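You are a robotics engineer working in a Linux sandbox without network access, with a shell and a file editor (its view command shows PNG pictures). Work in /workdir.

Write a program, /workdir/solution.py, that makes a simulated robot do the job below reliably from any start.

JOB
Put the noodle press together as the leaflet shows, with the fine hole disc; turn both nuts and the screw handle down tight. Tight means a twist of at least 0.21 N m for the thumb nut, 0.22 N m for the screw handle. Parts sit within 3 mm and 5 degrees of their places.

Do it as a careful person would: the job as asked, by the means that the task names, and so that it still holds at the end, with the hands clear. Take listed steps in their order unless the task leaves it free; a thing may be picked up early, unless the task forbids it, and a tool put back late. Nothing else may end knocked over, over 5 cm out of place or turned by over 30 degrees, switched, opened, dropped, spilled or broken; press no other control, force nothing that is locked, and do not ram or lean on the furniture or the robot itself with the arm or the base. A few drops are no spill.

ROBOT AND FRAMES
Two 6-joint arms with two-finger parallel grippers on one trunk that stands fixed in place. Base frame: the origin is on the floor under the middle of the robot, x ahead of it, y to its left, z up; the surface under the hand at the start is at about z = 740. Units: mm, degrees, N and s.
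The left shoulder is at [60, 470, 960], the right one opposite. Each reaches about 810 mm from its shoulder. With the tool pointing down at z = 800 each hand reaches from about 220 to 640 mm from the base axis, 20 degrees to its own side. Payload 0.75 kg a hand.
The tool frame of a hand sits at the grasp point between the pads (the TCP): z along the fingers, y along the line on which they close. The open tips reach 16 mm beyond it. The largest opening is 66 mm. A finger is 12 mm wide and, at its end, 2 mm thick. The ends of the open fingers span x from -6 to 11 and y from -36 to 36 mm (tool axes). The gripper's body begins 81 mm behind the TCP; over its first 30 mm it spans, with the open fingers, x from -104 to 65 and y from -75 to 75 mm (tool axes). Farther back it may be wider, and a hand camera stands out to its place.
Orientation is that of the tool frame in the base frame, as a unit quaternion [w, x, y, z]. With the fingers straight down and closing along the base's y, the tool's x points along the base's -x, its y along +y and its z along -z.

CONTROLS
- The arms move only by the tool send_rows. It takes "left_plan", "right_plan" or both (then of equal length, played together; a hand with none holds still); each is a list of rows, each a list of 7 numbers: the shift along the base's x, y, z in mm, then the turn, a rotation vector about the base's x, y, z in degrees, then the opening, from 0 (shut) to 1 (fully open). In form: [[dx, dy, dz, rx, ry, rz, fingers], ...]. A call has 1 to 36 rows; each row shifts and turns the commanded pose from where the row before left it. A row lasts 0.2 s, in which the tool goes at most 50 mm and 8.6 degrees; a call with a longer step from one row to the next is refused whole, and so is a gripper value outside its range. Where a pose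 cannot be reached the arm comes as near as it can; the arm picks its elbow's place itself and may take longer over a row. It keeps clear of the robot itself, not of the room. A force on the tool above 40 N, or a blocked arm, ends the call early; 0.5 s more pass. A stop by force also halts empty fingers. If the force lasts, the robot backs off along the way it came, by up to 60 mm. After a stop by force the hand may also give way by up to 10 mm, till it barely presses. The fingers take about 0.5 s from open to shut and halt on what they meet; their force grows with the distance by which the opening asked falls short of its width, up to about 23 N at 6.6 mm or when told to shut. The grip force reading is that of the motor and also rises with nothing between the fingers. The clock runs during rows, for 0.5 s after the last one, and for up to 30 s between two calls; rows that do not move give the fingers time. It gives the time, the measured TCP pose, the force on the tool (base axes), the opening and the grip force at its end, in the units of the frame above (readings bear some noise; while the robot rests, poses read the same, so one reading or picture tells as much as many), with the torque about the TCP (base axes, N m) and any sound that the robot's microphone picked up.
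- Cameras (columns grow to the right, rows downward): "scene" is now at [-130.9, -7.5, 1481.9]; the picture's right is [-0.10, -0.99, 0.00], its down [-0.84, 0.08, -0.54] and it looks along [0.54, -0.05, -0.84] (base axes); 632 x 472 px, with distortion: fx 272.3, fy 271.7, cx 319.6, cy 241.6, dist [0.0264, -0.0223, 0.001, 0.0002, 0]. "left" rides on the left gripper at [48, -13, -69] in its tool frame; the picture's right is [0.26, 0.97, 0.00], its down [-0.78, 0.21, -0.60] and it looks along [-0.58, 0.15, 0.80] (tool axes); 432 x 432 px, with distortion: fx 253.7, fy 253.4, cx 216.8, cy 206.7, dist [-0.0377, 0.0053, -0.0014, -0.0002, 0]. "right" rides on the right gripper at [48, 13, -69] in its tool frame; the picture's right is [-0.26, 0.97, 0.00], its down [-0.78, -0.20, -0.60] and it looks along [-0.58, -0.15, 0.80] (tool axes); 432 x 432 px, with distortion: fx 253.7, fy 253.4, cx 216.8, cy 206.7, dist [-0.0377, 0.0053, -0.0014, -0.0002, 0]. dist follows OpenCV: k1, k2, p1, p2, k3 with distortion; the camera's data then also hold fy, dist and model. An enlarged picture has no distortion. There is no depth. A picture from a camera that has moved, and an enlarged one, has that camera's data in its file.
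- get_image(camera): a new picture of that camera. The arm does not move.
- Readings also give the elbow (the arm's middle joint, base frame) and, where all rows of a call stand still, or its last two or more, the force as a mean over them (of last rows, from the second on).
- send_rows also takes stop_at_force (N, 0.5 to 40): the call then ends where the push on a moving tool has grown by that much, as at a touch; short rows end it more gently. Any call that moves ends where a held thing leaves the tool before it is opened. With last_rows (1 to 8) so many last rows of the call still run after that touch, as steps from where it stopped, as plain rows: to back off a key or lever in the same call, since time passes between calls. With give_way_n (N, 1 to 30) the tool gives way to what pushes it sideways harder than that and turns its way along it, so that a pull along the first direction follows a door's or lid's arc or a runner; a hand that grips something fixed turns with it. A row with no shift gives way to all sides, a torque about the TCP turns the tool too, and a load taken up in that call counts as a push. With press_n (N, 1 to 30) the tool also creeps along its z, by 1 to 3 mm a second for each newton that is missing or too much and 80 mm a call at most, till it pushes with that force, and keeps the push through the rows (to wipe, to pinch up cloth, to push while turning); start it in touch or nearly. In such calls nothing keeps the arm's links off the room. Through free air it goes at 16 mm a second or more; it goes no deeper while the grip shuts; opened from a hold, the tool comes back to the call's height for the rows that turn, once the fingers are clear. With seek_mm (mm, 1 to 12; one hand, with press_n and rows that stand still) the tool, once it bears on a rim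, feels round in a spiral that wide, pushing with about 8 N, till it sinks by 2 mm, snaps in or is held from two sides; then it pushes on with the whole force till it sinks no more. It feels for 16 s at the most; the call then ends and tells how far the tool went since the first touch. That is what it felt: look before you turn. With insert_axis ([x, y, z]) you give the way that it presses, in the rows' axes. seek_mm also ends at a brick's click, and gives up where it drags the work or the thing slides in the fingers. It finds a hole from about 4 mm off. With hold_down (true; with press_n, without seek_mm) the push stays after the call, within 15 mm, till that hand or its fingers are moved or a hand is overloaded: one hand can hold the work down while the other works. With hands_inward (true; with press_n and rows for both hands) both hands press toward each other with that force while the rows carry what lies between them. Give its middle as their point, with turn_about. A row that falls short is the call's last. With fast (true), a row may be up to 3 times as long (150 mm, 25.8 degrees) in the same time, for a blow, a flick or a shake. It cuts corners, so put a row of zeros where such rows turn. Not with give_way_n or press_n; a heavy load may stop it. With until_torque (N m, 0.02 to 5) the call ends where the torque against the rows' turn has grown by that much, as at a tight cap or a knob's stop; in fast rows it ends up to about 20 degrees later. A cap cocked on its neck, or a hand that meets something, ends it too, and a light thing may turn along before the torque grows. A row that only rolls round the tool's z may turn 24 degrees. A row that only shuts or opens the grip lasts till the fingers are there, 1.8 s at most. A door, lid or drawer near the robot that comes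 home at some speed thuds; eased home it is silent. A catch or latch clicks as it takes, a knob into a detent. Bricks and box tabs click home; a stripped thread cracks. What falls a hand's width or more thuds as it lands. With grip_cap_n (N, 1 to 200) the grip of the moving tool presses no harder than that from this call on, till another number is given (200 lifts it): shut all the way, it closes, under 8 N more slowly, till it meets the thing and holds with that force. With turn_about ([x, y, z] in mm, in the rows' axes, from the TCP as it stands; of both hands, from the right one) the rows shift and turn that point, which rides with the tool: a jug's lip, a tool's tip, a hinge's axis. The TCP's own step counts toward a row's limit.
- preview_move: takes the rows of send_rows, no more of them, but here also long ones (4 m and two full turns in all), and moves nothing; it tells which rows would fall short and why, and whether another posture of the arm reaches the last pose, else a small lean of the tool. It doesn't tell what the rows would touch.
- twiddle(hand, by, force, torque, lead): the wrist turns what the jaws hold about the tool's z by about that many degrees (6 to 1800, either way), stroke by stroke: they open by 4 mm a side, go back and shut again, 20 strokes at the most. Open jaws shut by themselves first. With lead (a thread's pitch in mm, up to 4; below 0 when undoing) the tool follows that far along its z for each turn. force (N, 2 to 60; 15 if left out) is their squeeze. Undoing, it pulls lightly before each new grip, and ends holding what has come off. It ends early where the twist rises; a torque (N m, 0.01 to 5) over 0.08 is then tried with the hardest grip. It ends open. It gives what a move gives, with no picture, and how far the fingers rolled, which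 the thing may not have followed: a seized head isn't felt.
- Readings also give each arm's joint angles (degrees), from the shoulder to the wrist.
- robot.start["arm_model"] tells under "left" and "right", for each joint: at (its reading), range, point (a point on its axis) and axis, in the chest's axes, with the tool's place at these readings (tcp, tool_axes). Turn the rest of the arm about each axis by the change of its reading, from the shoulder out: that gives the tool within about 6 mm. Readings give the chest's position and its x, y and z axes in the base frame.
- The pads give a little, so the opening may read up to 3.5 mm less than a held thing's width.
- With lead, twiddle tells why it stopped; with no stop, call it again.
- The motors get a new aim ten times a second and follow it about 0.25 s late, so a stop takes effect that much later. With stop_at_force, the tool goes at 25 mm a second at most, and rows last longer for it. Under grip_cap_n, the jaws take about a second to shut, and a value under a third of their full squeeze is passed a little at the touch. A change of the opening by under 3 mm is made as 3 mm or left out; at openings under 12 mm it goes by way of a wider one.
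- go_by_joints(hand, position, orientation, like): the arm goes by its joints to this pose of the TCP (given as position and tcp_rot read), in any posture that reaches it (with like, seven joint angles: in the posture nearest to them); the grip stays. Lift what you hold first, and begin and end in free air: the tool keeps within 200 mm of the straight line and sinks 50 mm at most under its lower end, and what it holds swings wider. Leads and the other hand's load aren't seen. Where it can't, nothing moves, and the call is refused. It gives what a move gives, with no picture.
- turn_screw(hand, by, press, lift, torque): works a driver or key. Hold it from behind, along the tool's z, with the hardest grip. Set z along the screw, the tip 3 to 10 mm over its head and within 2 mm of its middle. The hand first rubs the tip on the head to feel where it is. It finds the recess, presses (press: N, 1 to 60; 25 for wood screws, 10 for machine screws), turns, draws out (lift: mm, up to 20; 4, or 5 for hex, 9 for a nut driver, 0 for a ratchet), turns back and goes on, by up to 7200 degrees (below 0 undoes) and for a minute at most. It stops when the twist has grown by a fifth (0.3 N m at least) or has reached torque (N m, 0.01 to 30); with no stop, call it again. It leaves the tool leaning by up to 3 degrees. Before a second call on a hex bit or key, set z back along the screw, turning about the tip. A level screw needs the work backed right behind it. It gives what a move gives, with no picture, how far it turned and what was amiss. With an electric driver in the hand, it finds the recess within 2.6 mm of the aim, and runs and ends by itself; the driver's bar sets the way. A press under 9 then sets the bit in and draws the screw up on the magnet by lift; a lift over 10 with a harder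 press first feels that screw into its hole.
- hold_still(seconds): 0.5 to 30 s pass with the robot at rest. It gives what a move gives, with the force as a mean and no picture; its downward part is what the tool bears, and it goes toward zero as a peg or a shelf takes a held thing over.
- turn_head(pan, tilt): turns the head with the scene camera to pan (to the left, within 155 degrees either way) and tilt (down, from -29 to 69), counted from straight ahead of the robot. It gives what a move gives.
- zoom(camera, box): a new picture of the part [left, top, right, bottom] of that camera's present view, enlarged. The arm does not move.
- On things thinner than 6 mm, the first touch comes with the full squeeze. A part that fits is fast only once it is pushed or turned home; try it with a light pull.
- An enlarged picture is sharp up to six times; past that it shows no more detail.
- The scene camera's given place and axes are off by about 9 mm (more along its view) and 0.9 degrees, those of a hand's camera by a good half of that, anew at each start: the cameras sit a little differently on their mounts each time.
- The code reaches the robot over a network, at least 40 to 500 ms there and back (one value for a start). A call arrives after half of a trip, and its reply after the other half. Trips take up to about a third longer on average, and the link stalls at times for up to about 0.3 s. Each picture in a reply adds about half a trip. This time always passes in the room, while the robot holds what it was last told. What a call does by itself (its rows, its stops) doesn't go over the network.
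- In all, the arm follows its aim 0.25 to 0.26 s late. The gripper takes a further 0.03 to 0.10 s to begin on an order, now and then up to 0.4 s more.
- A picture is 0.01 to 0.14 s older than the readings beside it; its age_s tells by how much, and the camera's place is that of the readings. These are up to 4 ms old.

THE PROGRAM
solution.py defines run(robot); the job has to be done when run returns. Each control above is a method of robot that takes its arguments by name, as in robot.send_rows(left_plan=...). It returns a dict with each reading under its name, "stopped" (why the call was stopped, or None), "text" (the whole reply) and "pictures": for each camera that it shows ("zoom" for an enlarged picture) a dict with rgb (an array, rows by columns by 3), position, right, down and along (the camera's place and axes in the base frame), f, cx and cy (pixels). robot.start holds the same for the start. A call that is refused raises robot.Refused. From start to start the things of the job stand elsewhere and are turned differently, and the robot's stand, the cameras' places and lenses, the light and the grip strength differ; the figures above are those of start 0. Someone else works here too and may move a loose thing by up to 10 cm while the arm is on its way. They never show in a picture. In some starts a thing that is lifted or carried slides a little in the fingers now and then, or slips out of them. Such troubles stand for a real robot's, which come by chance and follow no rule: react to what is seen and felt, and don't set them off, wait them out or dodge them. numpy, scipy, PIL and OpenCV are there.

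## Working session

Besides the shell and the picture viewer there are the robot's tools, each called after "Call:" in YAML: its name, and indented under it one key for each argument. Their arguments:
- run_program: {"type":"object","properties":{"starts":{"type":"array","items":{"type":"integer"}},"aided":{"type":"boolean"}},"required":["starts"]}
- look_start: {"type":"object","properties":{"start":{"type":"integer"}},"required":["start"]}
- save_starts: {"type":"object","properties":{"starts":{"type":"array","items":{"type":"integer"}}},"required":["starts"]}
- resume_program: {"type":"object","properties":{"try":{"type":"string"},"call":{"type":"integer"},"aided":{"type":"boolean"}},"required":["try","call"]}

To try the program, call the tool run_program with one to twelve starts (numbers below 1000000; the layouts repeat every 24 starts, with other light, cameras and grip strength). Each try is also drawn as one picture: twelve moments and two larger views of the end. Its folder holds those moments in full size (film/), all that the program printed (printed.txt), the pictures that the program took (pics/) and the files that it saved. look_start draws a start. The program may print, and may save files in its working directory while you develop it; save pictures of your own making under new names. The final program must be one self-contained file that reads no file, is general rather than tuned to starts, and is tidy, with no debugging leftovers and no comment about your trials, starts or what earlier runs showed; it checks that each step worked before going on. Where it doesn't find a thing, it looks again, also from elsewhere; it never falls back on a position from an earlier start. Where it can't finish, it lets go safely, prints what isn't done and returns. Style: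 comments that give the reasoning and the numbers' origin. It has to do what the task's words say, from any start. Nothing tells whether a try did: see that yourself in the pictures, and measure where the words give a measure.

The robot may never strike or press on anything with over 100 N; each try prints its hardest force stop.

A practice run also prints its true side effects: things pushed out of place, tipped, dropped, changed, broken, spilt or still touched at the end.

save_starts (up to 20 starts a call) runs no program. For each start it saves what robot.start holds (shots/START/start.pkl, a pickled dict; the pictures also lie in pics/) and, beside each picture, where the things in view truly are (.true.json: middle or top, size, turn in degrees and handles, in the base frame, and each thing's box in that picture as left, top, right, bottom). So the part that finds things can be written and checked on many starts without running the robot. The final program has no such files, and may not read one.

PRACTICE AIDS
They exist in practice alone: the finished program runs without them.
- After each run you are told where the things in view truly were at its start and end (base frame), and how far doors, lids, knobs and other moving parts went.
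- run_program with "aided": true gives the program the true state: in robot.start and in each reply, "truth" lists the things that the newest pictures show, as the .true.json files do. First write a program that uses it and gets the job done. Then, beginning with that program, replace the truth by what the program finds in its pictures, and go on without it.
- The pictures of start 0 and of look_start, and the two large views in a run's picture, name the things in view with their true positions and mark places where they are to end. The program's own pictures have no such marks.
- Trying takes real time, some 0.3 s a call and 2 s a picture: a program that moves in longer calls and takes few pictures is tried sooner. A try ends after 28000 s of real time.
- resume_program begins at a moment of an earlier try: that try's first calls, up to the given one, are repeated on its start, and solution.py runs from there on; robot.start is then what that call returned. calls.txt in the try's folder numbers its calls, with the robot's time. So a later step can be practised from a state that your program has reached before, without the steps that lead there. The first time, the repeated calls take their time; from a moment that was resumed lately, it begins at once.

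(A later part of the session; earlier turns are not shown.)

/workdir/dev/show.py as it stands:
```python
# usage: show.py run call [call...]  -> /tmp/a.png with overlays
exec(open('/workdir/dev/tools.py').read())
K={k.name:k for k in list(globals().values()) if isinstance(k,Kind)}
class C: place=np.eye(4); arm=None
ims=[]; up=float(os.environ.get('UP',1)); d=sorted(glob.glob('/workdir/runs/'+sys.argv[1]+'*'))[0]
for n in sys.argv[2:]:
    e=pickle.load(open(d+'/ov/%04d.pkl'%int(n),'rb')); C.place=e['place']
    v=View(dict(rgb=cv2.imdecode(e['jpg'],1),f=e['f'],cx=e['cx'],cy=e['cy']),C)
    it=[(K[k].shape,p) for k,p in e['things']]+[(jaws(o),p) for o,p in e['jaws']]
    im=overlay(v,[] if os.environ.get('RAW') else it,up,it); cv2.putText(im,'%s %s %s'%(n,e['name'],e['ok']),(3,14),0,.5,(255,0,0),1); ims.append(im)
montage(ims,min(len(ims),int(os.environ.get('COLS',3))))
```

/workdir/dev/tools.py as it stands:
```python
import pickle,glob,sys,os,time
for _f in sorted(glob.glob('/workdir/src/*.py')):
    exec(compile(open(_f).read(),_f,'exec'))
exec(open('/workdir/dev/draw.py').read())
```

```bash
cd /workdir; cat /tmp/p3.txt | cut -c1-260; echo; n=$(grep -n "does not sit right" runs/038_start27/log.txt | head -1 | cut -d: -f1); sed -n "$((n-32)),$((n+8))p" runs/038_start27/log.txt | cut -c1-170
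```

```text
100 139s [] barrel>404,385 l2; HAUL left 310 turn 72 c22; dish l9/t44; (re 8); disc l3; barrel l1; piston>330,0 r4; piston l3; bar>359,35 r4; bar l2; first nut>324,35 r4; first nut l2; second nut>324,0 r3; second nut l1; screw>309,-72 r3; screw l2; (re 8)
101 549s [] piston>505,-420 r2; screw>458,-498 r2; HAUL right 140 turn 11 c11; dish>394,70 l13; dish r9/t44; (re 8); disc l7; barrel l5; piston r2; bar r2; first nut r2; second nut r1; screw r1; (re 7)
102 32s [] dish l8/t44; (re 7); disc l3; barrel l1; piston>330,35 r4; piston l2; bar l9; first nut>324,105 l3; first nut l1; second nut>464,455 l4; second nut l1; screw>423,26 r7; screw l1; (re 7)
103 28s [] dish>429,-70 l12; dish r8/t44; (re 8); disc r6; barrel r2; piston r3; bar r2; first nut r2; second nut r2; screw r2; (re 8)
104 101s [] screw>408,-446 r2; HAUL right 160 turn -20 c9; dish l8/t44; (re 7); disc l7; barrel l4; piston r2; bar r1; first nut r2; second nut r2; screw r1; (re 7)
105 384s [] first nut>464,-455 r4; second nut>359,-455 r2; screw>398,-551 r2; HAUL right 190 turn -72 c14; piston>505,-385 r1; dish>429,35 l12; dish r9/t44; (re 8); disc l7; barrel l5; piston r2; bar r1; first nut r2; second nut r1; screw r1; (re 8)
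106 34s [] HAUL right 70 turn -12 c4; dish r11/t44; (re 8); disc r9; barrel r2; piston r2; bar r2; first nut r2; second nut r1; screw r3; (re 8)
107 92s [] dish>464,385 l6; HAUL left 200 turn -8 c10; dish l8/t44; (re 8); disc l3; barrel l5; piston>330,35 r4; piston l2; bar>359,0 r3; bar l2; first nut>324,0 r3; first nut l1; second nut>324,70 r3; second nut l1; screw>458,411 l4; screw l1; (re 8)
108 63s [] HAUL right 150 turn 44 c9; dish l8/t44; (re 8); disc l5; barrel l5; piston r2; bar r2; first nut r2; second nut r1; screw r3; (re 8)
109 86s [] HAUL right 90 turn 34 c7; dish l10/t49; (re 8); disc r6; barrel r3; piston r2; bar r1; first nut r2; second nut r1; screw r1; (re 8)
110 62s [] HAUL right 160 turn 24 c10; dish l8/t44; (re 8); disc l7; barrel l5; piston r3; bar r1; first nut r2; second nut r1; screw r1; (re 7)
111 66s [] HAUL left 70 turn 1 c4; dish l8/t44; (re 8); disc l3; barrel l2; piston>365,-35 r4; piston l3; bar l10; first nut l2; second nut>324,140 l3; second nut l1; screw l1; (re 7)
112 163s [] HAUL left 130 turn -23 c10; dish l8/t44; (re 7); disc l3; barrel l3; piston r6; bar r12; first nut>479,385 l5; first nut l1; second nut>374,0 r4; second nut l2; screw>467,24 r5; screw l3; (re 7)
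113 258s [] HAUL right 260 turn 75 c19; barrel>474,-455 r1; dish>429,70 l13; dish r10/t44; (re 8); disc l6; barrel r1; piston r3; bar r2; first nut r1; second nut r1; screw>480,-301 r7; screw r1; (re 8)
114 282s [] HAUL left 150 turn 1 c12; dish l8/t44; (re 7); disc l3; barrel l1; piston r4; bar r9; first nut>324,-35 r4; first nut l2; second nut>324,-35 r4; second nut l2; screw>464,-10 r6; screw l2; (re 7)
115 121s [] HAUL right 170 turn -40 c9; dish>414,70 l13; dish r10/t44; (re 7); disc>284,35 l5; disc r3; barrel>284,35 l3; barrel r1; piston r3; bar r1; first nut r2; second nut r1; screw r2; (re 7)
116 182s [] HAUL left 120 turn 4 c11; dish l8/t44; (re 8); disc l3; barrel l1; piston r6; bar r13; first nut>374,0 r4; first nut l2; second nut>374,0 r4; second nut l2; screw>467,-59 r7; screw l2; (re 7)
117 118s [] screw>363,-463 r2; HAUL right 150 turn -10 c9; dish>429,70 l12; dish r9/t44; (re 7); disc l7; barrel l5; piston r3; bar r3; first nut r2; second nut>464,-280 r3; second nut r1; screw r1; (re 7)
118 82s [] bar>414,-560 r2; HAUL right 100 turn 6 c6; dish>308,-70 l12; dish r9/t44; (re 8); disc r7; barrel r2; piston r3; bar r1; first nut r2; second nut r1; screw r2; (re 8)
119 13s [] dish l8/t44; (re 8); disc l3; barrel l2; piston l5; bar l4; first nut l1; second nut>324,35 r3; second nut l1; screw>333,94 r9; screw l2; (re 8)
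120 165s [] bar>464,-385 r3; first nut>429,-245 r2; HAUL right 200 turn 47 c13; piston>470,-490 r1; dish>429,70 l12; dish r9/t44; (re 7); disc l7; barrel l5; piston r2; bar r1; first nut r2; second nut>499,-420 r3; second nut r1; screw r1; (re 7)
121 129s [] HAUL right 190 turn 53 c10; dish>429,0 l12; dish r9/t44; (re 8); disc l7; barrel r5; piston r2; bar r1; first nut r2; second nut r1; screw r2; (re 7)
122 107s [] HAUL left 210 turn -0 c9; dish l8/t44; (re 7); disc l3; barrel l5; piston>331,35 r4; piston l2; bar>360,35 r3; bar l1; first nut>324,0 r3; first nut l1; second nut>324,70 r3; second nut l2; screw>407,72 r3; screw l2; (re 7)
123 103s [] HAUL right 50 turn -9 c3; dish>414,70 l12; dish r9/t44; (re 7); disc l6; barrel r4; piston r2; bar r1; first nut r1; second nut r2; screw r4; (re 7)
124 97s [] dish>464,420 l6; barrel>509,560 l2; HAUL left 150 turn 9 c10; dish l9/t44; (re 7); disc l3; barrel l1; piston>331,0 r4; piston l3; bar>360,35 r3; bar l1; first nut>324,0 r3; first nut l1; second nut>324,35 r4; second nut l2; screw l3; (re 7)
125 48s [] HAUL left 50 turn -20 c5; dish l9/t44; (re 8); disc l3; barrel l2; piston l4; bar l13; first nut>464,385 l4; first nut l1; second nut>464,385 l5; second nut l1; screw>467,393 l4; screw l2; (re 8)
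126 120s [] second nut>429,-420 r2; screw>563,-498 r2; HAUL right 150 turn -36 c10; piston>365,-490 r1; dish>429,35 l12; dish r9/t44; (re 7); disc>439,350 l10; disc l9; barrel r5; piston r2; bar r1; first nut r2; second nut r2; screw r1; (re 7)
127 61s [] first nut>324,-105 r3; HAUL right 50 turn -2 c4; dish>429,-70 l12; dish r8/t44; (re 7); disc r6; barrel r4; piston r2; bar r1; first nut r1; second nut r2; screw r1; (re 7)
128 139s [] bar>379,-455 r2; HAUL right 230 turn 83 c17; dish>414,105 l12; dish r9/t44; (re 8); disc l6; barrel l5; piston r3; bar r1; first nut r2; second nut r1; screw r1; (re 7)
129 86s [] second nut>359,-280 r2; HAUL right 70 turn 16 c5; dish l9/t44; (re 7); disc r6; barrel r2; piston r2; bar r2; first nut>464,-315 r5; first nut r1; second nut r2; screw r2; (re 8)
130 167s [] HAUL right 200 turn -85 c10; dish>414,105 l13; dish r9/t44; (re 8); disc l6; barrel l5; piston r3; bar r8; first nut r1; second nut r2; screw r1; (re 7)

    [277] scene sees disc    ok sc 0.93 n 57 sur 0.0 d [ 0.3  0.  -0.3 -0.   0.   0.2] err [-2.6 -2.1  0.5] tilt 0.0/0
    [277] scene sees disc    ok sc 0.92 n 57 sur 0.0 d [ 0.1  0.  -0.2 -0.  -0.  -0. ] err [ -2.6 -96.9   0.5] tilt 0.0/0
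    [277] scene sees first nut ok sc 0.95 n 50 sur 0.0 d [ 0.   0.1 -0.1  0.   0.   0. ] err [-3.7 -0.7  1.8] tilt 0.0/0
    [277] scene sees second nut ok sc 0.98 n 49 sur 0.0 d [ 0.  -0.1 -0.2  0.   0.  -0. ] err [-4.  -0.8  1.8] tilt 0.0/0
== checkpoint 277 disc t=460 cpu=145
[277 t=460] PICK disc left from [347.4 282.9 752. ] tilt 0 w 51 back False
    [279] left sees disc    ok sc 0.92 n 163 sur 1.0 d [ 0.8  0.5 -0.7  0.1 -0.  -4.5] err [-2.3 -1.9  0.5] tilt 0.0/0
    [281] left sees disc    ok sc 0.88 n 163 sur 1.1 d [ 0.8 -0.1 -1.2  0.   0.1  2.5] err [-1.9 -2.   0.4] tilt 0.1/0
    settle left in 2: [ 0.2  0.   0.2  0.  -0.1  0.4]
    [284] left sees disc    ok sc 0.89 n 163 sur 0.2 d [ 0.1  0.1 -0.  -0.   0.1  0. ] err [-1.8 -1.9  0.4] tilt 0.1/0
    holes 28
    [290] left sees disc    ok sc 0.94 n 136 sur 0.1 d [-0.2  0.1 -0.3  0.  -0.2  0. ] err [-1.3 -2.4  0.2] tilt 0.1/0
[290 t=479]   picked 48.7 33.3 in hand [-1.3  0.3 -0.9 -0.1 -0.3 -0. ]
[290 t=479] BRING disc
    [292] left sees disc    ok sc 0.91 n 136 sur 0.0 d [-0.   0.  -0.   0.1  0.2 -0. ] err [-1.7 -2.9 -0.3] tilt 0.5/0
    [293] left sees frame   ok sc 0.90 n 335 sur 0.4 d [-0.8 -0.7  0.3  0.1  0.   0.1] err [-1.5 -2.1  0. ] tilt 0.1/0
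    [295] left sees frame   ok sc 0.81 n 315 sur 0.2 d [ 0.2  0.4  0.1  0.1 -0.   0. ] err [-1.4 -2.   0. ] tilt 0.1/0
    settle left in 1: [-0.2  0.2  0.8 -0.  -0.   0.2]
    [297] left sees frame   ok sc 0.76 n 250 sur 0.4 d [ 0.   0.   0.3  0.  -0.  -0. ] err [-1.4 -2.   0. ] tilt 0.1/0
    [297] left sees disc    ok sc 0.90 n 135 sur 0.2 d [-0.1  0.1  0.2  0.1  0.1 -0. ] err [-0.8 -2.1 -1.2] tilt 0.3/0
[297 t=489]   lined [ 0.6 -0.2 -0.8  0.2  0.2 -0.1]
    push short [ 0.1  0.9 -1. ] [3.2, -0.1, 2.4]
[298 t=491]   let go disc [-1.  -0.5 93. ] tilt 0.2 tool [ -1.8  -0.8 106. ]
    [302] left sees frame   ok sc 0.89 n 426 sur 0.1 d [-0.1 -0.2 -0.   0.  -0.   0.1] err [-1.5 -2.1  0. ] tilt 0.1/0
    [303] left sees disc    ok sc 0.67 n 163 sur 2.0 d [-0.4 -0.  -0.2  2.8 -3.1  0. ] err [-3.  -2.2  0.4] tilt 4.2/0
    [306] left sees frame   ok sc 0.83 n 547 sur 0.1 d [-0.2  0.1 -0.4 -0.  -0.  -0. ] err [-1.6 -2.1  0. ] tilt 0.1/0
    [307] left sees frame   ok sc 0.73 n 432 sur 1.3 d [-0.1  0.2  0.5 -0.   0.1 -0.1] err [-1.5 -2.   0. ] tilt 0.1/0
    [307] left sees disc    ok sc 0.81 n 115 sur 0.2 d [ 0.3 -0.3 -0.2  1.   1.5  0. ] err [-2.7 -2.4  0.3] tilt 4.2/0
[307 t=500]   inspected disc [-0.3  0.2 74.7] tilt 4.1 world [-0.2 -0.3]
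    TRUTH press frame [453.0, 238.0, 850.0] 88.0 0 [740.0, 960.0]
    TRUTH fine hole disc [454.0, 238.0, 816.0] -129.0 0 [815.0, 818.0]
[307 t=500]   inserted
[307 t=500] TROUBLE the disc does not sit right
Trying again, as the disc does not sit right.
    [320] scene sees frame   ok sc 0.81 n 564 sur 1.1 d [ 2.3  0.9 -2.2 -0.  -0.1  0. ] err [-1.1 -1.8  0. ] tilt 0.1/0
    [320] scene sees bar     ok sc 0.96 n 293 sur 0.1 d [ 0.2 -0.1 -0.6 -0.   0.  -0. ] err [-4.8 -2.2  6.1] tilt 0.0/0
    [320] scene sees screw   ok sc 0.77 n 129 sur 0.0 d [ 0.2 -0.1 -0.4  0.   0.  -0. ] err [-5.3 -0.4 -0.4] tilt 93.0/93
    [320] scene sees barrel  ok sc 0.88 n 138 sur 0.5 d [-1.  -1.1  1.8 -0.  -0.  -0. ] err [-0.8 -3.1  0. ] tilt 0.1/0
    [320] scene sees block   ok sc 0.90 n 168 sur 0.3 d [-0.9  0.7  1.3  0.   0.  -0. ]
    [320] scene sees piston  ok sc 0.76 n 108 sur 0.0 d [ 0.3 -0.1 -0.1 -0.   0.  -0. ] err [-3.1 -3.5 -5.5] tilt 0.1/0
    [320] scene sees disc    ok sc 0.92 n 57 sur 0.0 d [ 0.1 -0.  -0.2 -0.  -0.  -0. ] err [-106.5  -49.9  -62.5] tilt 0.0/0
```

```bash
cd /workdir; n=$(grep -n "missed the first nut" runs/038_start35/log.txt | head -1 | cut -d: -f1); sed -n "$((n-42)),$((n+40))p" runs/038_start35/log.txt | cut -c1-170
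```

```text
    [452] scene sees block   ok sc 0.95 n 192 sur 0.5 d [-0.9  0.4  1.6  0.   0.1  0. ]
    [452] scene sees disc    ok sc 0.94 n 62 sur 0.0 d [ 0.1  0.1 -0.1  0.  -0.  -0. ] err [3.9 0.7 0.5] tilt 0.2/0
    [452] scene sees first nut ok sc 0.88 n 54 sur 0.7 d [-0.4  1.4 -0.2 -0.   0.  -0. ] err [3.5 0.9 1.8] tilt 0.0/0
    [452] scene sees second nut ok sc 0.89 n 48 sur 0.0 d [ 0.2  0.  -0.1 -0.   0.   0. ] err [4.7 0.7 1.8] tilt 0.0/0
== checkpoint 452 first nut t=637 cpu=84
[452 t=637] PICK first nut left from [300.5  77.9 740. ] tilt 0 w 29.7 back False
    [455] left sees first nut ok sc 0.52 n 170 sur 2.4 d [ 2.2  1.1 -1.6 -0.  -0.   0.3] err [4.2 1.1 1.8] tilt 0.0/0
    [457] left sees first nut ok sc 0.51 n 170 sur 0.3 d [ 0.2  0.2 -0.3 -0.1  0.1 -0.1] err [4.3 1.3 1.8] tilt 0.1/0
    settle left in 2: [-0.1 -0.4 -0.8 -0.2 -0.2 -0.1]
    [460] left sees first nut ok sc 0.48 n 171 sur 0.1 d [-0.  -0.  -0.2  0.   0.1 -0. ] err [4.3 1.3 1.7] tilt 0.1/0
    [465] left sees first nut ok sc 0.55 n 165 sur 0.3 d [-0.6 -0.5 -0.3  0.1 -0.   0. ] err [4.4 0.7 1.7] tilt 0.2/0
[465 t=663]   picked 29.0 32.9 in hand [-0.4  0.2  0.7 -0.2 -0.   0.2]
[465 t=663] BRING first nut
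    [467] left sees first nut ok sc 0.65 n 162 sur 0.2 d [-0.3  0.   0.3  0.1  0.7  0. ] err [ 4.5 -0.2  2. ] tilt 0.7/0
    [468] left sees frame   ok sc 0.80 n 201 sur 0.5 d [-0.3 -1.   0.1  0.1  0.1 -0.1] err [4.9 0.8 0. ] tilt 0.2/0
    [470] left sees frame   ok sc 0.77 n 214 sur 0.1 d [-0.  -0.   0.1  0.   0.  -0. ] err [4.9 0.8 0. ] tilt 0.1/0
    settle left in 4: [-0.5 -0.1  0.1  0.1  0.1  0.1]
    [475] left sees frame   ok sc 0.66 n 112 sur 0.3 d [ 0.1 -0.1 -0.6 -0.  -0.   0. ] err [ 4.9  0.8 -0. ] tilt 0.2/0
    [475] left sees first nut ok sc 0.69 n 162 sur 0.1 d [-0.   0.   0.   0.1  0.2 -0. ] err [4.1 0.9 1.8] tilt 0.1/1
    settle left in 3: [-0.5 -0.1  0.9  0.2 -0.1  0.2]
    [479] left sees frame   ok sc 0.76 n 107 sur 0.6 d [ 0.7 -0.5 -2.4 -0.2  0.1 -0.1] err [ 5.2  0.9 -0.1] tilt 0.1/0
    [479] left sees first nut ok sc 0.69 n 162 sur 0.0 d [ 0. -0. -0. -0.  0.  0.] err [3.9 0.8 3.2] tilt 0.2/1
[479 t=694]   lined [ 0.2 -0.3 -0.4  0.  -0.1  0. ]
    push short [-2.1  1.2 -5. ] [3.7, -1.6, 9.3]
    push short [-1.1  0.9 -3.1] [4.1, -2.5, 12.8]
[481 t=697]   let go first nut [-74.3  -2.  214.1] tilt 0.8 tool [-74.7  -1.5 236. ]
[483 t=700]   inserted
    [486] left sees frame   ok sc 0.71 n 188 sur 1.2 d [-1.1 -0.8 -0.5  0.  -0.1 -0.1] err [ 4.7  0.7 -0.1] tilt 0.2/0
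    [486] left sees first nut ok sc 0.57 n 172 sur 4.9 d [-2.4  2.   1.1  9.1 17.1  1.2] err [5.  1.1 1.2] tilt 18.5/21
    settle left in 1: [-0.2 -0.2 -0.  -0.3  0.1  0.6]
[489 t=710]   stroke first nut [ 0.7 11.2 18.7] off [ 1.3  1.3 -0.3 -0.1 -0.2  0.3] open 27.8 32.9
    [493] left sees frame   NO sc 0.38 n 115 sur 3.1 d [-1.7 -2.9  0.7 -0.1  0.   0.1] err [ 4.7  2.7 -0.1] tilt 0.2/0
    [493] left sees first nut NO sc 0.43 n 172 sur 5.3 d [-1.9 -3.6 -1.2  1.3 -0.7  4.1] err [6.  4.1 4.1] tilt 18.5/0
    settle left in 2: [ 0.  -0.5  0.8 -0.2 -0.1  0.4]
[497 t=728]   stroke first nut [ 0.7 10.1 18.7] off [ 3.7  3.7  1.   0.3 -0.6  0.6] open 28.3 32.6
    [501] left sees frame   NO sc 0.18 n 104 sur 0.6 d [ 0.6  1.5  0.2  0.1 -0.   0. ] err [ 4.7  4.7 -0.1] tilt 0.2/0
    [501] left sees first nut NO sc 0.40 n 170 sur 13.0 d [-1.4 -6.3 -2.5  0.5 -1.   1.3] err [5.  6.1 4. ] tilt 18.5/0
[503 t=740]   stroke first nut [ 0.7  9.  18.7] off [ 3.7  4.  -1.   0.8 -0.7  0.5] open 29.0 32.8
    [507] left sees frame   NO sc 0.40 n 99 sur 11.1 d [-0.3 -7.4 -0.7 -0.5  0.   0.1] err [ 4.7  4.7 -0.1] tilt 0.2/0
    [507] left sees first nut NO sc 0.44 n 171 sur 10.6 d [ -1.   -5.3  -2.3  -0.7   0.7 -15.2] err [5.  6.1 3.9] tilt 18.5/0
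    settle left in 9: [ -1.9   0.4 -10.4   0.8   1.1  -0.1]
[518 t=779]   FORGET first nut [403.3 208.5 951.6]
[518 t=779] TROUBLE the fingers missed the first nut on its thread
Trying again, as the fingers missed the first nut on its thread.
    [536] scene sees frame   ok sc 0.80 n 380 sur 22.3 d [ 1.3 -3.2 -1.3 -0.   0.1  2.4] err [ 5.2  3.  -0.1] tilt 0.1/0
    [536] scene sees screw   ok sc 0.72 n 143 sur 0.1 d [ 0.5 -0.  -0.7  0.  -0.   0. ] err [ 5.1  0.9 -0.6] tilt 93.1/93
    [536] scene sees block   ok sc 0.95 n 192 sur 0.4 d [-0.8  0.4  1.5  0.   0.   0. ]
    [536] scene sees disc    ok sc 0.94 n 62 sur 0.0 d [ 0.1  0.1 -0.1  0.   0.  -0. ] err [4.1 0.6 0.5] tilt 0.2/0
    [536] scene sees second nut ok sc 0.91 n 48 sur 0.0 d [ 0.1 -0.  -0.1 -0.   0.   0. ] err [4.8 0.6 1.8] tilt 0.0/0
    [536] scene sees first nut ok sc 0.63 n 51 sur 0.0 d [ 0.  0. -0.  0. -0. -0.] err [-105.5  231.1 -195.2] tilt 0.0/0
== checkpoint 536 first nut t=786 cpu=99
[536 t=786] PICK first nut left from [295.5 432.1 752. ] tilt 0 w 29.7 back False
    [539] left sees first nut NO sc 0.14 n 172 sur 6.7 d [ 5.5  2.3  0.7  0.  -0.1  0. ] err [-105.5  231.1 -195.2] tilt 0.0/0
    [540] left sees first nut NO sc 0.32 n 133 sur 1.6 d [ 7.2  4.3 -0.4  0.  -0.  10.7] err [-105.5  231.1 -195.2] tilt 0.0/0
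    [541] left sees first nut NO sc 0.20 n 129 sur 0.6 d [ 6.3  4.2  0.7  0.6  1.  -0. ] err [-105.5  231.1 -195.2] tilt 0.0/0
[541 t=806]   FORGET first nut [295.5 432.1 752. ]
[541 t=806] TROUBLE the first nut is not where it was
Trying again, as the first nut is not where it was.
    [558] scene sees frame   ok sc 0.81 n 391 sur 1.5 d [ 1.  -1.2 -1.3 -0.  -0.   0.1] err [ 5.3  2.2 -0.2] tilt 0.1/0
    [558] scene sees screw   ok sc 0.71 n 143 sur 0.1 d [ 0.5 -0.  -0.8  0.  -0.   0. ] err [ 5.1  0.9 -0.7] tilt 93.2/93
    [558] scene sees block   ok sc 0.95 n 192 sur 0.4 d [-0.8  0.4  1.5  0.   0.  -0. ]
    [558] scene sees disc    ok sc 0.95 n 62 sur 0.0 d [ 0.1  0.  -0.1  0.   0.   0. ] err [4.1 0.6 0.5] tilt 0.2/0
    [558] scene sees second nut ok sc 0.91 n 48 sur 0.0 d [ 0.1  0.  -0.1 -0.   0.   0. ] err [4.9 0.6 1.8] tilt 0.0/0
== checkpoint 558 first nut t=812 cpu=110
[558 t=812]   SWEEP first nut
    [561] left sees first nut ok sc 0.62 n 26 sur 0.0 d [-0.   0.2 -0.  -0.   0.   0.4] err [-103.9  237.7 -190.1] tilt 90.0/0
[561 t=830] PICK first nut left from [287.5 437.  766.9] tilt 45 w 29.7 back False
    [564] left sees first nut NO sc 0.10 n 205 sur 10.8 d [ 8.8 -1.3 -1.  -0.   0.   2. ] err [-103.9  237.7 -190.1] tilt 90.0/0
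    [565] left sees first nut NO sc 0.17 n 167 sur 1.4 d [ 8.1  4.1 -0.1 -0.  -0.  -8.5] err [-103.9  237.7 -190.1] tilt 90.0/0
    [566] left sees first nut NO sc 0.29 n 104 sur 5.3 d [  6.    1.2 -11.7  -7.7  -3.   -2.3] err [-103.9  237.7 -190.1] tilt 90.0/0
[566 t=838]   FORGET first nut [287.5 437.  766.9]
[566 t=838] TROUBLE the first nut is not where it was
Trying again, as the first nut is not where it was.
    [583] scene sees frame   ok sc 0.81 n 394 sur 0.5 d [ 0.9 -0.4 -1.3  0.  -0.   0. ] err [ 5.4  1.8 -0.2] tilt 0.1/0
    [583] scene sees screw   ok sc 0.71 n 143 sur 0.1 d [ 0.5 -0.  -0.8  0.  -0.   0. ] err [ 5.1  0.9 -0.7] tilt 93.2/93
    [583] scene sees block   ok sc 0.94 n 192 sur 0.4 d [-0.8  0.4  1.5  0.   0.  -0. ]
    [583] scene sees disc    ok sc 0.94 n 62 sur 0.0 d [ 0.1  0.  -0.2  0.   0.  -0. ] err [4.1 0.6 0.5] tilt 0.3/0
    [583] scene sees second nut ok sc 0.92 n 48 sur 0.0 d [ 0.1 -0.  -0.1 -0.   0.  -0. ] err [4.9 0.6 1.8] tilt 0.0/0
== checkpoint 583 first nut t=844 cpu=124
[583 t=844]   SWEEP first nut
    [586] left sees first nut ok sc 0.67 n 28 sur 0.0 d [-0.  -0.1 -0.  -0.   0.   0.2] err [-103.9  236.9 -190.1] tilt 90.0/0
[586 t=862] PICK first nut left from [287.3 437.8 766.9] tilt 62 w 29.7 back False
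    [589] left sees first nut NO sc 0.20 n 55 sur 0.3 d [ 0.9 -0.3 -0.7 -0.  -0.  -0.1] err [-103.9  236.9 -190.1] tilt 90.0/0
```

```bash
cd /workdir; python3 dev/show.py 038_start35 479 486 493 507 539 561 && cp /tmp/a.png /tmp/b.png; n=$(grep -n "second nut does not go in" runs/038_start5/log.txt | head -1 | cut -d: -f1); sed -n "$((n-70)),$((n+2))p" runs/038_start5/log.txt | cut -c1-150
```

```text
    push short [-0.5  0.2 -8.5] [15.1, -5.9, 5.9]
    push short [ 0.2 -0.1  0.7] [-13.9, 6.9, -6.0]
    settle left in 1: [-0.1 -0.2  0.5 -0.   0.   0.1]
    [641] left sees frame   NO sc 0.00 n 0 sur 0.0 d [0. 0. 0. 0. 0. 0.] err [-1.8  2.  -0.5] tilt 0.1/0
    [641] left sees second nut ok sc 0.71 n 142 sur 0.0 d [ 0.   0.   0.1  0.1  0.  -0. ] err [-4.8  1.1  1. ] tilt 0.1/1
    [642] left sees frame   ok sc 0.91 n 141 sur 0.3 d [ 0.6 -0.   0.  -0.1  0.  -0.1] err [-1.5  2.1 -0.5] tilt 0.2/0
    settle left in 3: [-0.5  0.3  0.4 -0.1  0.2  0. ]
    [646] left sees frame   NO sc 0.00 n 0 sur 0.0 d [0. 0. 0. 0. 0. 0.] err [-1.5  2.1 -0.5] tilt 0.2/0
    [646] left sees second nut ok sc 0.72 n 142 sur 0.0 d [-0.  0.  0.  0.  0. -0.] err [-5.1  1.6  0.9] tilt 0.2/1
    [647] left sees frame   ok sc 0.93 n 137 sur 0.4 d [ 0.5  0.2  0.  -0.   0.   0. ] err [-1.1  2.3 -0.5] tilt 0.2/0
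[647 t=976]   lined [-0.5 -0.4 -0.1  0.1 -0.2  0. ]
    push short [ 0.2  0.  -7. ] [14.4, -6.4, 5.1]
    push short [ 0.1  0.1 -8.9] [12.5, -4.9, 5.8]
    push short [0.2 0.8 0.3] [-14.3, 7.3, -5.6]
    settle left in 1: [-0.2 -0.1 -0.7 -0.1 -0.1 -0.2]
    [652] left sees frame   NO sc 0.00 n 0 sur 0.0 d [0. 0. 0. 0. 0. 0.] err [-1.1  2.3 -0.5] tilt 0.2/0
    [652] left sees second nut ok sc 0.69 n 142 sur 0.0 d [ 0.   0.   0.   0.1  0.  -0. ] err [-5.1  2.   1. ] tilt 0.2/1
    [653] left sees frame   ok sc 0.92 n 135 sur 0.1 d [ 0.2 -0.1  0.1 -0.1  0.  -0.1] err [-0.9  2.4 -0.5] tilt 0.2/0
[653 t=986]   lined [-0.2  0.1  0.8  0.1 -0.   0.3]
    push short [-0.5  0.3 -5.9] [15.9, -7.1, 5.8]
    push short [-0.5  0.2 -8.7] [15.5, -6.0, 7.1]
    push short [0.5 1.3 1.5] [-13.1, 6.8, -5.0]
    settle left in 6: [-0.1  0.2 -1.1 -0.2 -0.  -0.1]
    [663] left sees frame   NO sc 0.00 n 0 sur 0.0 d [0. 0. 0. 0. 0. 0.] err [-0.9  2.4 -0.5] tilt 0.2/0
    [663] left sees second nut ok sc 0.73 n 140 sur 2.0 d [-0.3  0.1 -1.5  0.5  1.9 -0. ] err [-5.   1.5  1.3] tilt 2.0/2
    [664] left sees frame   ok sc 0.92 n 140 sur 0.2 d [ 0.3  0.1 -0.1 -0.1  0.   0. ] err [-0.7  2.5 -0.5] tilt 0.3/0
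    settle left in 2: [ 0.1  0.3  0.3 -0.3  0.   0.1]
    [667] left sees frame   NO sc 0.00 n 0 sur 0.0 d [0. 0. 0. 0. 0. 0.] err [-0.7  2.5 -0.5] tilt 0.3/0
    [667] left sees second nut ok sc 0.72 n 137 sur 0.3 d [ 0.1 -0.1 -0.3 -0.   0.  -0. ] err [-4.4  1.3  1.2] tilt 0.1/1
    [668] left sees frame   ok sc 0.92 n 124 sur 0.1 d [ 0.2 -0.2 -0.  -0.   0.  -0. ] err [-0.5  2.5 -0.5] tilt 0.3/0
[668 t=1020]   lined [-0.4 -0.4  0.1  0.2 -0.1 -0.1]
    push short [-0.9  0.3 -6.8] [12.6, -6.2, 6.6]
    push short [-0.9  0.3 -8.9] [13.5, -5.1, 7.4]
    push short [-0.8  0.6  1.7] [-13.8, 5.5, -5.2]
    settle left in 2: [ 0.2  0.5 -0.2 -0.   0.   0.1]
    [674] left sees frame   NO sc 0.00 n 0 sur 0.0 d [0. 0. 0. 0. 0. 0.] err [-0.5  2.5 -0.5] tilt 0.3/0
    [674] left sees second nut ok sc 0.74 n 138 sur 0.3 d [ 0.1 -0.  -0.2  0.1  0.1  0. ] err [-4.5  1.1  1.3] tilt 0.3/1
    [675] left sees frame   ok sc 0.93 n 120 sur 0.1 d [ 0.4 -0.1 -0.1 -0.   0.   0. ] err [-0.3  2.5 -0.5] tilt 0.3/0
    settle left in 2: [ 0.  -0.3  0.4 -0.1 -0.   0.1]
    [678] left sees frame   NO sc 0.00 n 0 sur 0.0 d [0. 0. 0. 0. 0. 0.] err [-0.3  2.5 -0.5] tilt 0.3/0
    [678] left sees second nut ok sc 0.73 n 138 sur 0.1 d [ 0.   0.  -0.1  0.   0.1  0. ] err [-4.9  1.6  1.7] tilt 0.3/1
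    [679] left sees frame   ok sc 0.93 n 120 sur 0.2 d [ 0.4  0.2  0.  -0.   0.   0. ] err [ 0.   2.6 -0.5] tilt 0.3/0
[679 t=1041]   lined [-0.5  0.1 -0.5  0.1  0.1 -0.1]
    push short [ 0.5  0.1 -7.7] [14.5, -6.8, 5.2]
    push short [ 0.6  0.  -9.2] [12.1, -6.3, 6.2]
    push short [0.  0.2 0.1] [-14.4, 6.2, -5.4]
    settle left in 4: [ 0.5  0.5 -0.4  0.   0.  -0.3]
    [687] left sees frame   NO sc 0.00 n 0 sur 0.0 d [0. 0. 0. 0. 0. 0.] err [ 0.   2.6 -0.5] tilt 0.3/0
    [687] left sees second nut ok sc 0.73 n 138 sur 0.1 d [ 0.  -0.  -0.1  0.   0.1  0. ] err [-3.9  1.7  1.6] tilt 0.4/1
    [688] left sees frame   ok sc 0.89 n 121 sur 0.1 d [ 0.2 -0.1  0.1 -0.   0.  -0. ] err [ 0.1  2.7 -0.5] tilt 0.3/0
    settle left in 3: [ 0.3 -0.2 -0.1  0.1 -0.1  0.1]
    [692] left sees frame   NO sc 0.00 n 0 sur 0.0 d [0. 0. 0. 0. 0. 0.] err [ 0.1  2.7 -0.5] tilt 0.3/0
    [692] left sees second nut ok sc 0.71 n 137 sur 0.1 d [ 0.   0.  -0.1  0.1  0.1  0. ] err [-4.7  1.6  1.3] tilt 0.5/1
    [693] left sees frame   ok sc 0.89 n 125 sur 0.2 d [ 0.2  0.1  0.  -0.1  0.1 -0. ] err [ 0.4  2.9 -0.5] tilt 0.4/0
    settle left in 1: [ 0.1  0.   0.2  0.1  0.  -0.4]
    [695] left sees frame   NO sc 0.00 n 0 sur 0.0 d [0. 0. 0. 0. 0. 0.] err [ 0.4  2.9 -0.5] tilt 0.4/0
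    [695] left sees second nut ok sc 0.74 n 137 sur 0.0 d [-0.  -0.   0.  -0.   0.1  0. ] err [-4.1  1.6  1. ] tilt 0.5/1
    [696] left sees frame   ok sc 0.90 n 120 sur 0.1 d [ 0.   0.1 -0.  -0.   0.   0. ] err [ 0.5  3.  -0.5] tilt 0.4/0
[696 t=1077]   lined [-0.3 -0.1  0.1 -0.1  0.1  0.4]
    push short [ 0.2  0.3 -7.1] [13.7, -6.1, 5.1]
    push short [ 0.2  0.4 -9.1] [12.0, -4.5, 7.1]
    push short [0.1 0.1 1.4] [-13.4, 5.8, -5.1]
    settle left in 1: [ 0.2 -0.2  1.  -0.1  0.1  0.4]
    [701] left sees frame   NO sc 0.00 n 0 sur 0.0 d [0. 0. 0. 0. 0. 0.] err [ 0.5  3.  -0.5] tilt 0.4/0
    [701] left sees second nut ok sc 0.74 n 138 sur 0.0 d [ 0.  -0.  -0.1  0.   0.   0. ] err [-4.2  1.6  1. ] tilt 0.3/1
    [702] left sees frame   ok sc 0.90 n 122 sur 0.0 d [ 0.2 -0.   0.   0.  -0.   0. ] err [ 0.6  3.  -0.5] tilt 0.4/0
[702 t=1086]   lined [-0.5  0.3 -1.1  0.1 -0.  -0.4]
    push short [-0.7  0.4 -7.8] [14.0, -5.4, 5.6]
    push short [-0.6  0.4 -8.8] [14.1, -5.3, 6.4]
    push short [-0.4  1.  -0.5] [-13.1, 5.6, -5.0]
[705 t=1092] TROUBLE the second nut does not go in
Trying again, as the second nut does not go in.
    [721] scene sees frame   ok sc 0.75 n 412 sur 2.9 d [-2.  -0.3 -1.3  0.2 -0.1 -0.1] err [-1.1  2.4 -0.7] tilt 0.2/0
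```

View /tmp/b.png

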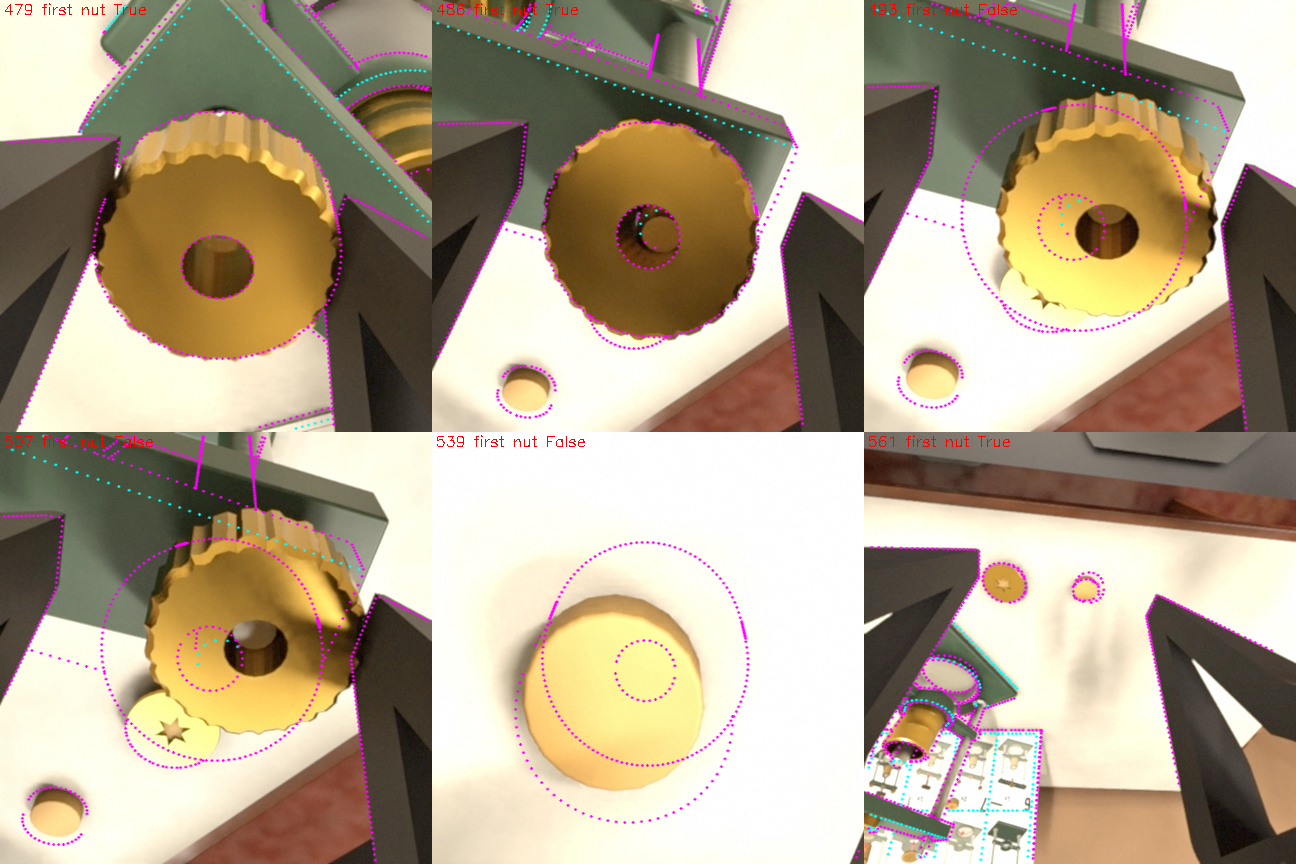

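```bash
cd /workdir; grep -n "BRING second nut" -A12 runs/038_start5/log.txt | cut -c1-150 | head -60; ls runs/038_start5/ov | awk -F. '$1>=620 && $1<=650' | tr '\n' ' '
```

```text
422:[625 t=932] BRING second nut
423-    [628] left sees second nut ok sc 0.74 n 141 sur 0.0 d [-0.1  0.   0.1  0.  -0.1  0. ] err [-2.4  2.4  1. ] tilt 0.2/0
424-    [629] left sees frame   ok sc 0.90 n 160 sur 3.2 d [ 4.1  0.4 -0.5 -0.  -0.3  0. ] err [-2.2  1.9 -0.5] tilt 0.1/0
425-    [631] left sees frame   ok sc 0.96 n 137 sur 0.5 d [ 0.7  0.   0.  -0.   0.  -0. ] err [-1.8  1.9 -0.5] tilt 0.1/0
426-    settle left in 3: [-0.4  0.3 -0.  -0.   0.  -0.2]
427-    [635] left sees frame   NO sc 0.00 n 0 sur 0.0 d [0. 0. 0. 0. 0. 0.] err [-1.8  1.9 -0.5] tilt 0.1/0
428-    [635] left sees second nut ok sc 0.71 n 142 sur 0.1 d [-0.   0.  -0.   0.1  0.1 -0. ] err [-4.8  1.4  1.4] tilt 0.1/1
429-    [636] left sees frame   ok sc 0.94 n 135 sur 0.1 d [-0.1  0.  -0.  -0.1  0.   0. ] err [-1.8  2.  -0.5] tilt 0.1/0
430-[636 t=956]   lined [ 0.1 -0.2  0.1  0.1  0.1  0.2]
431-    push short [-0.5  0.3 -6.4] [14.6, -6.4, 5.9]
432-    push short [-0.5  0.2 -8.5] [15.1, -5.9, 5.9]
433-    push short [ 0.2 -0.1  0.7] [-13.9, 6.9, -6.0]
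434-    settle left in 1: [-0.1 -0.2  0.5 -0.   0.   0.1]
--
511:[721 t=1098] BRING second nut
512-    [723] left sees second nut ok sc 0.76 n 136 sur 0.1 d [-0.1  0.  -0.1 -0.   0.6  0. ] err [-3.2  2.2  0.7] tilt 0.7/1
513-    [724] left sees frame   ok sc 0.88 n 139 sur 0.9 d [ 2.2  0.4 -0.4  0.  -0.2  0. ] err [-0.6  2.6 -0.7] tilt 0.2/0
514-    [726] left sees frame   ok sc 0.92 n 132 sur 0.0 d [-0.1  0.1  0.2  0.   0.   0. ] err [-0.6  2.6 -0.7] tilt 0.2/0
515-    settle left in 3: [-0.6  0.1 -0.8  0.1  0.2  0.3]
516-    [730] left sees frame   NO sc 0.00 n 0 sur 0.0 d [0. 0. 0. 0. 0. 0.] err [-0.6  2.6 -0.7] tilt 0.2/0
517-    [730] left sees second nut ok sc 0.72 n 137 sur 0.0 d [ 0.  -0.  -0.  -0.1  0.   0. ] err [-3.8  1.2  0.7] tilt 0.3/1
518-    [731] left sees frame   ok sc 0.95 n 123 sur 0.1 d [0.3 0.  0.2 0.  0.  0. ] err [-0.3  2.6 -0.7] tilt 0.2/0
519-[731 t=1123]   lined [ 0.1  0.1  0.7 -0.1 -0.1 -0.3]
520-    push short [-0.1  0.6 -6.1] [13.7, -5.1, 5.2]
521-    push short [-0.1  0.6 -8.8] [12.7, -5.2, 6.3]
522-    push short [0.2 0.  1.4] [-14.0, 6.0, -4.5]
523-    settle left in 1: [ 0.5  0.  -0.3  0.1 -0.1  0.3]
--
608:[827 t=1274] BRING second nut
609-    [830] left sees second nut ok sc 0.67 n 148 sur 0.1 d [-0.1  0.1 -0.1  0.2  0.4 -0. ] err [-3.5  1.   1. ] tilt 0.5/1
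610-    [831] left sees frame   ok sc 0.79 n 151 sur 4.0 d [ 0.5 -1.9  6.9 -0.5 -1.3  0.1] err [-3.3  2.  -0.1] tilt 0.4/0
611-    [833] left sees frame   ok sc 0.80 n 170 sur 2.3 d [ 0.3  0.1  2.  -0.1 -0.3 -0.2] err [-3.7  2.1  0.1] tilt 0.6/0
612-    settle left in 3: [-0.2  0.4  0.3  0.   0.2 -0. ]
613-    [837] left sees frame   NO sc 0.00 n 0 sur 0.0 d [0. 0. 0. 0. 0. 0.] err [-3.7  2.1  0.1] tilt 0.6/0
614-    [837] left sees second nut ok sc 0.68 n 148 sur 0.0 d [ 0.  -0.  -0.  -0.1 -0.1 -0. ] err [-1.5  1.1 -4.5] tilt 0.9/2
615-    [838] left sees frame   ok sc 0.82 n 154 sur 0.6 d [-0.1 -0.   0.9  0.  -0.1  0. ] err [-3.9  2.1  0.2] tilt 0.6/0
616-    settle left in 5: [ 0.4 -0.2  0.3  0.1  0.1 -0. ]
617-    [844] left sees frame   NO sc 0.00 n 0 sur 0.0 d [0. 0. 0. 0. 0. 0.] err [-3.9  2.1  0.2] tilt 0.6/0
618-    [844] left sees second nut ok sc 0.67 n 148 sur 0.1 d [ 0.  -0.1  0.  -0.2 -0.1 -0. ] err [-1.3  0.8 -4.4] tilt 0.9/2
619-    [845] left sees frame   ok sc 0.83 n 165 sur 0.3 d [ 0.2  0.1  0.6 -0.  -0.1 -0. ] err [-4.   2.1  0.2] tilt 0.7/0
620-[845 t=1317]   lined [-0.3  0.5 -0.4 -0.3 -0.2  0.1]
--
659:[912 t=1410] BRING second nut
660-    [916] left sees second nut ok sc 0.52 n 141 sur 0.2 d [ 0.3 -0.  -0.2 -0.1 -0.6  0. ] err [-3.   1.7 -2.4] tilt 0.8/179
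661-    [917] left sees frame   ok sc 0.74 n 158 sur 0.3 d [-0.7 -0.7 -0.3 -0.1  0.1  0.1] err [-3.5  1.8  0.3] tilt 0.3/0
662-    [919] left sees frame   ok sc 0.76 n 192 sur 0.2 d [ 0.3  0.1 -0.   0.   0.1  0.1] err [-3.1  1.8  0.3] tilt 0.2/0
663-    settle left in 2: [ 0.1  0.5  0.1 -0.2  0.1 -0.3]
664-    [922] left sees frame   NO sc 0.00 n 0 sur 0.0 d [0. 0. 0. 0. 0. 0.] err [-3.1  1.8  0.3] tilt 0.2/0
665-    [922] left sees second nut ok sc 0.50 n 142 sur 0.2 d [ 0.1 -0.   0.1 -0.2 -0.4  0. ] err [-2.8  1.2 -1.6] tilt 0.8/180
666-    [923] left sees frame   ok sc 0.77 n 174 sur 0.1 d [-0.3 -0.1  0.   0.   0.   0. ] err [-3.3  1.8  0.3] tilt 0.2/0
667-[923 t=1436]   lined [-0.4 -0.1  0.1 -0.1 -0.6  0.3]
668-    push short [ 0.9 -0.3 -2.5] [15.4, -7.2, 3.0]
669-    push short [ 0.9 -0.3 -4.5] [12.7, -6.1, 3.4]
670-    push short [ 0.5  1.  -0.8] [-13.8, 7.8, -6.1]
671-    settle left in 2: [-0.4 -0.3  0.3 -0.1  0.  -0.2]
0620.pkl 0625.pkl 0628.pkl 0629.pkl 0631.pkl 0635.pkl 0636.pkl 0641.pkl 0642.pkl 0646.pkl 0647.pkl 
```

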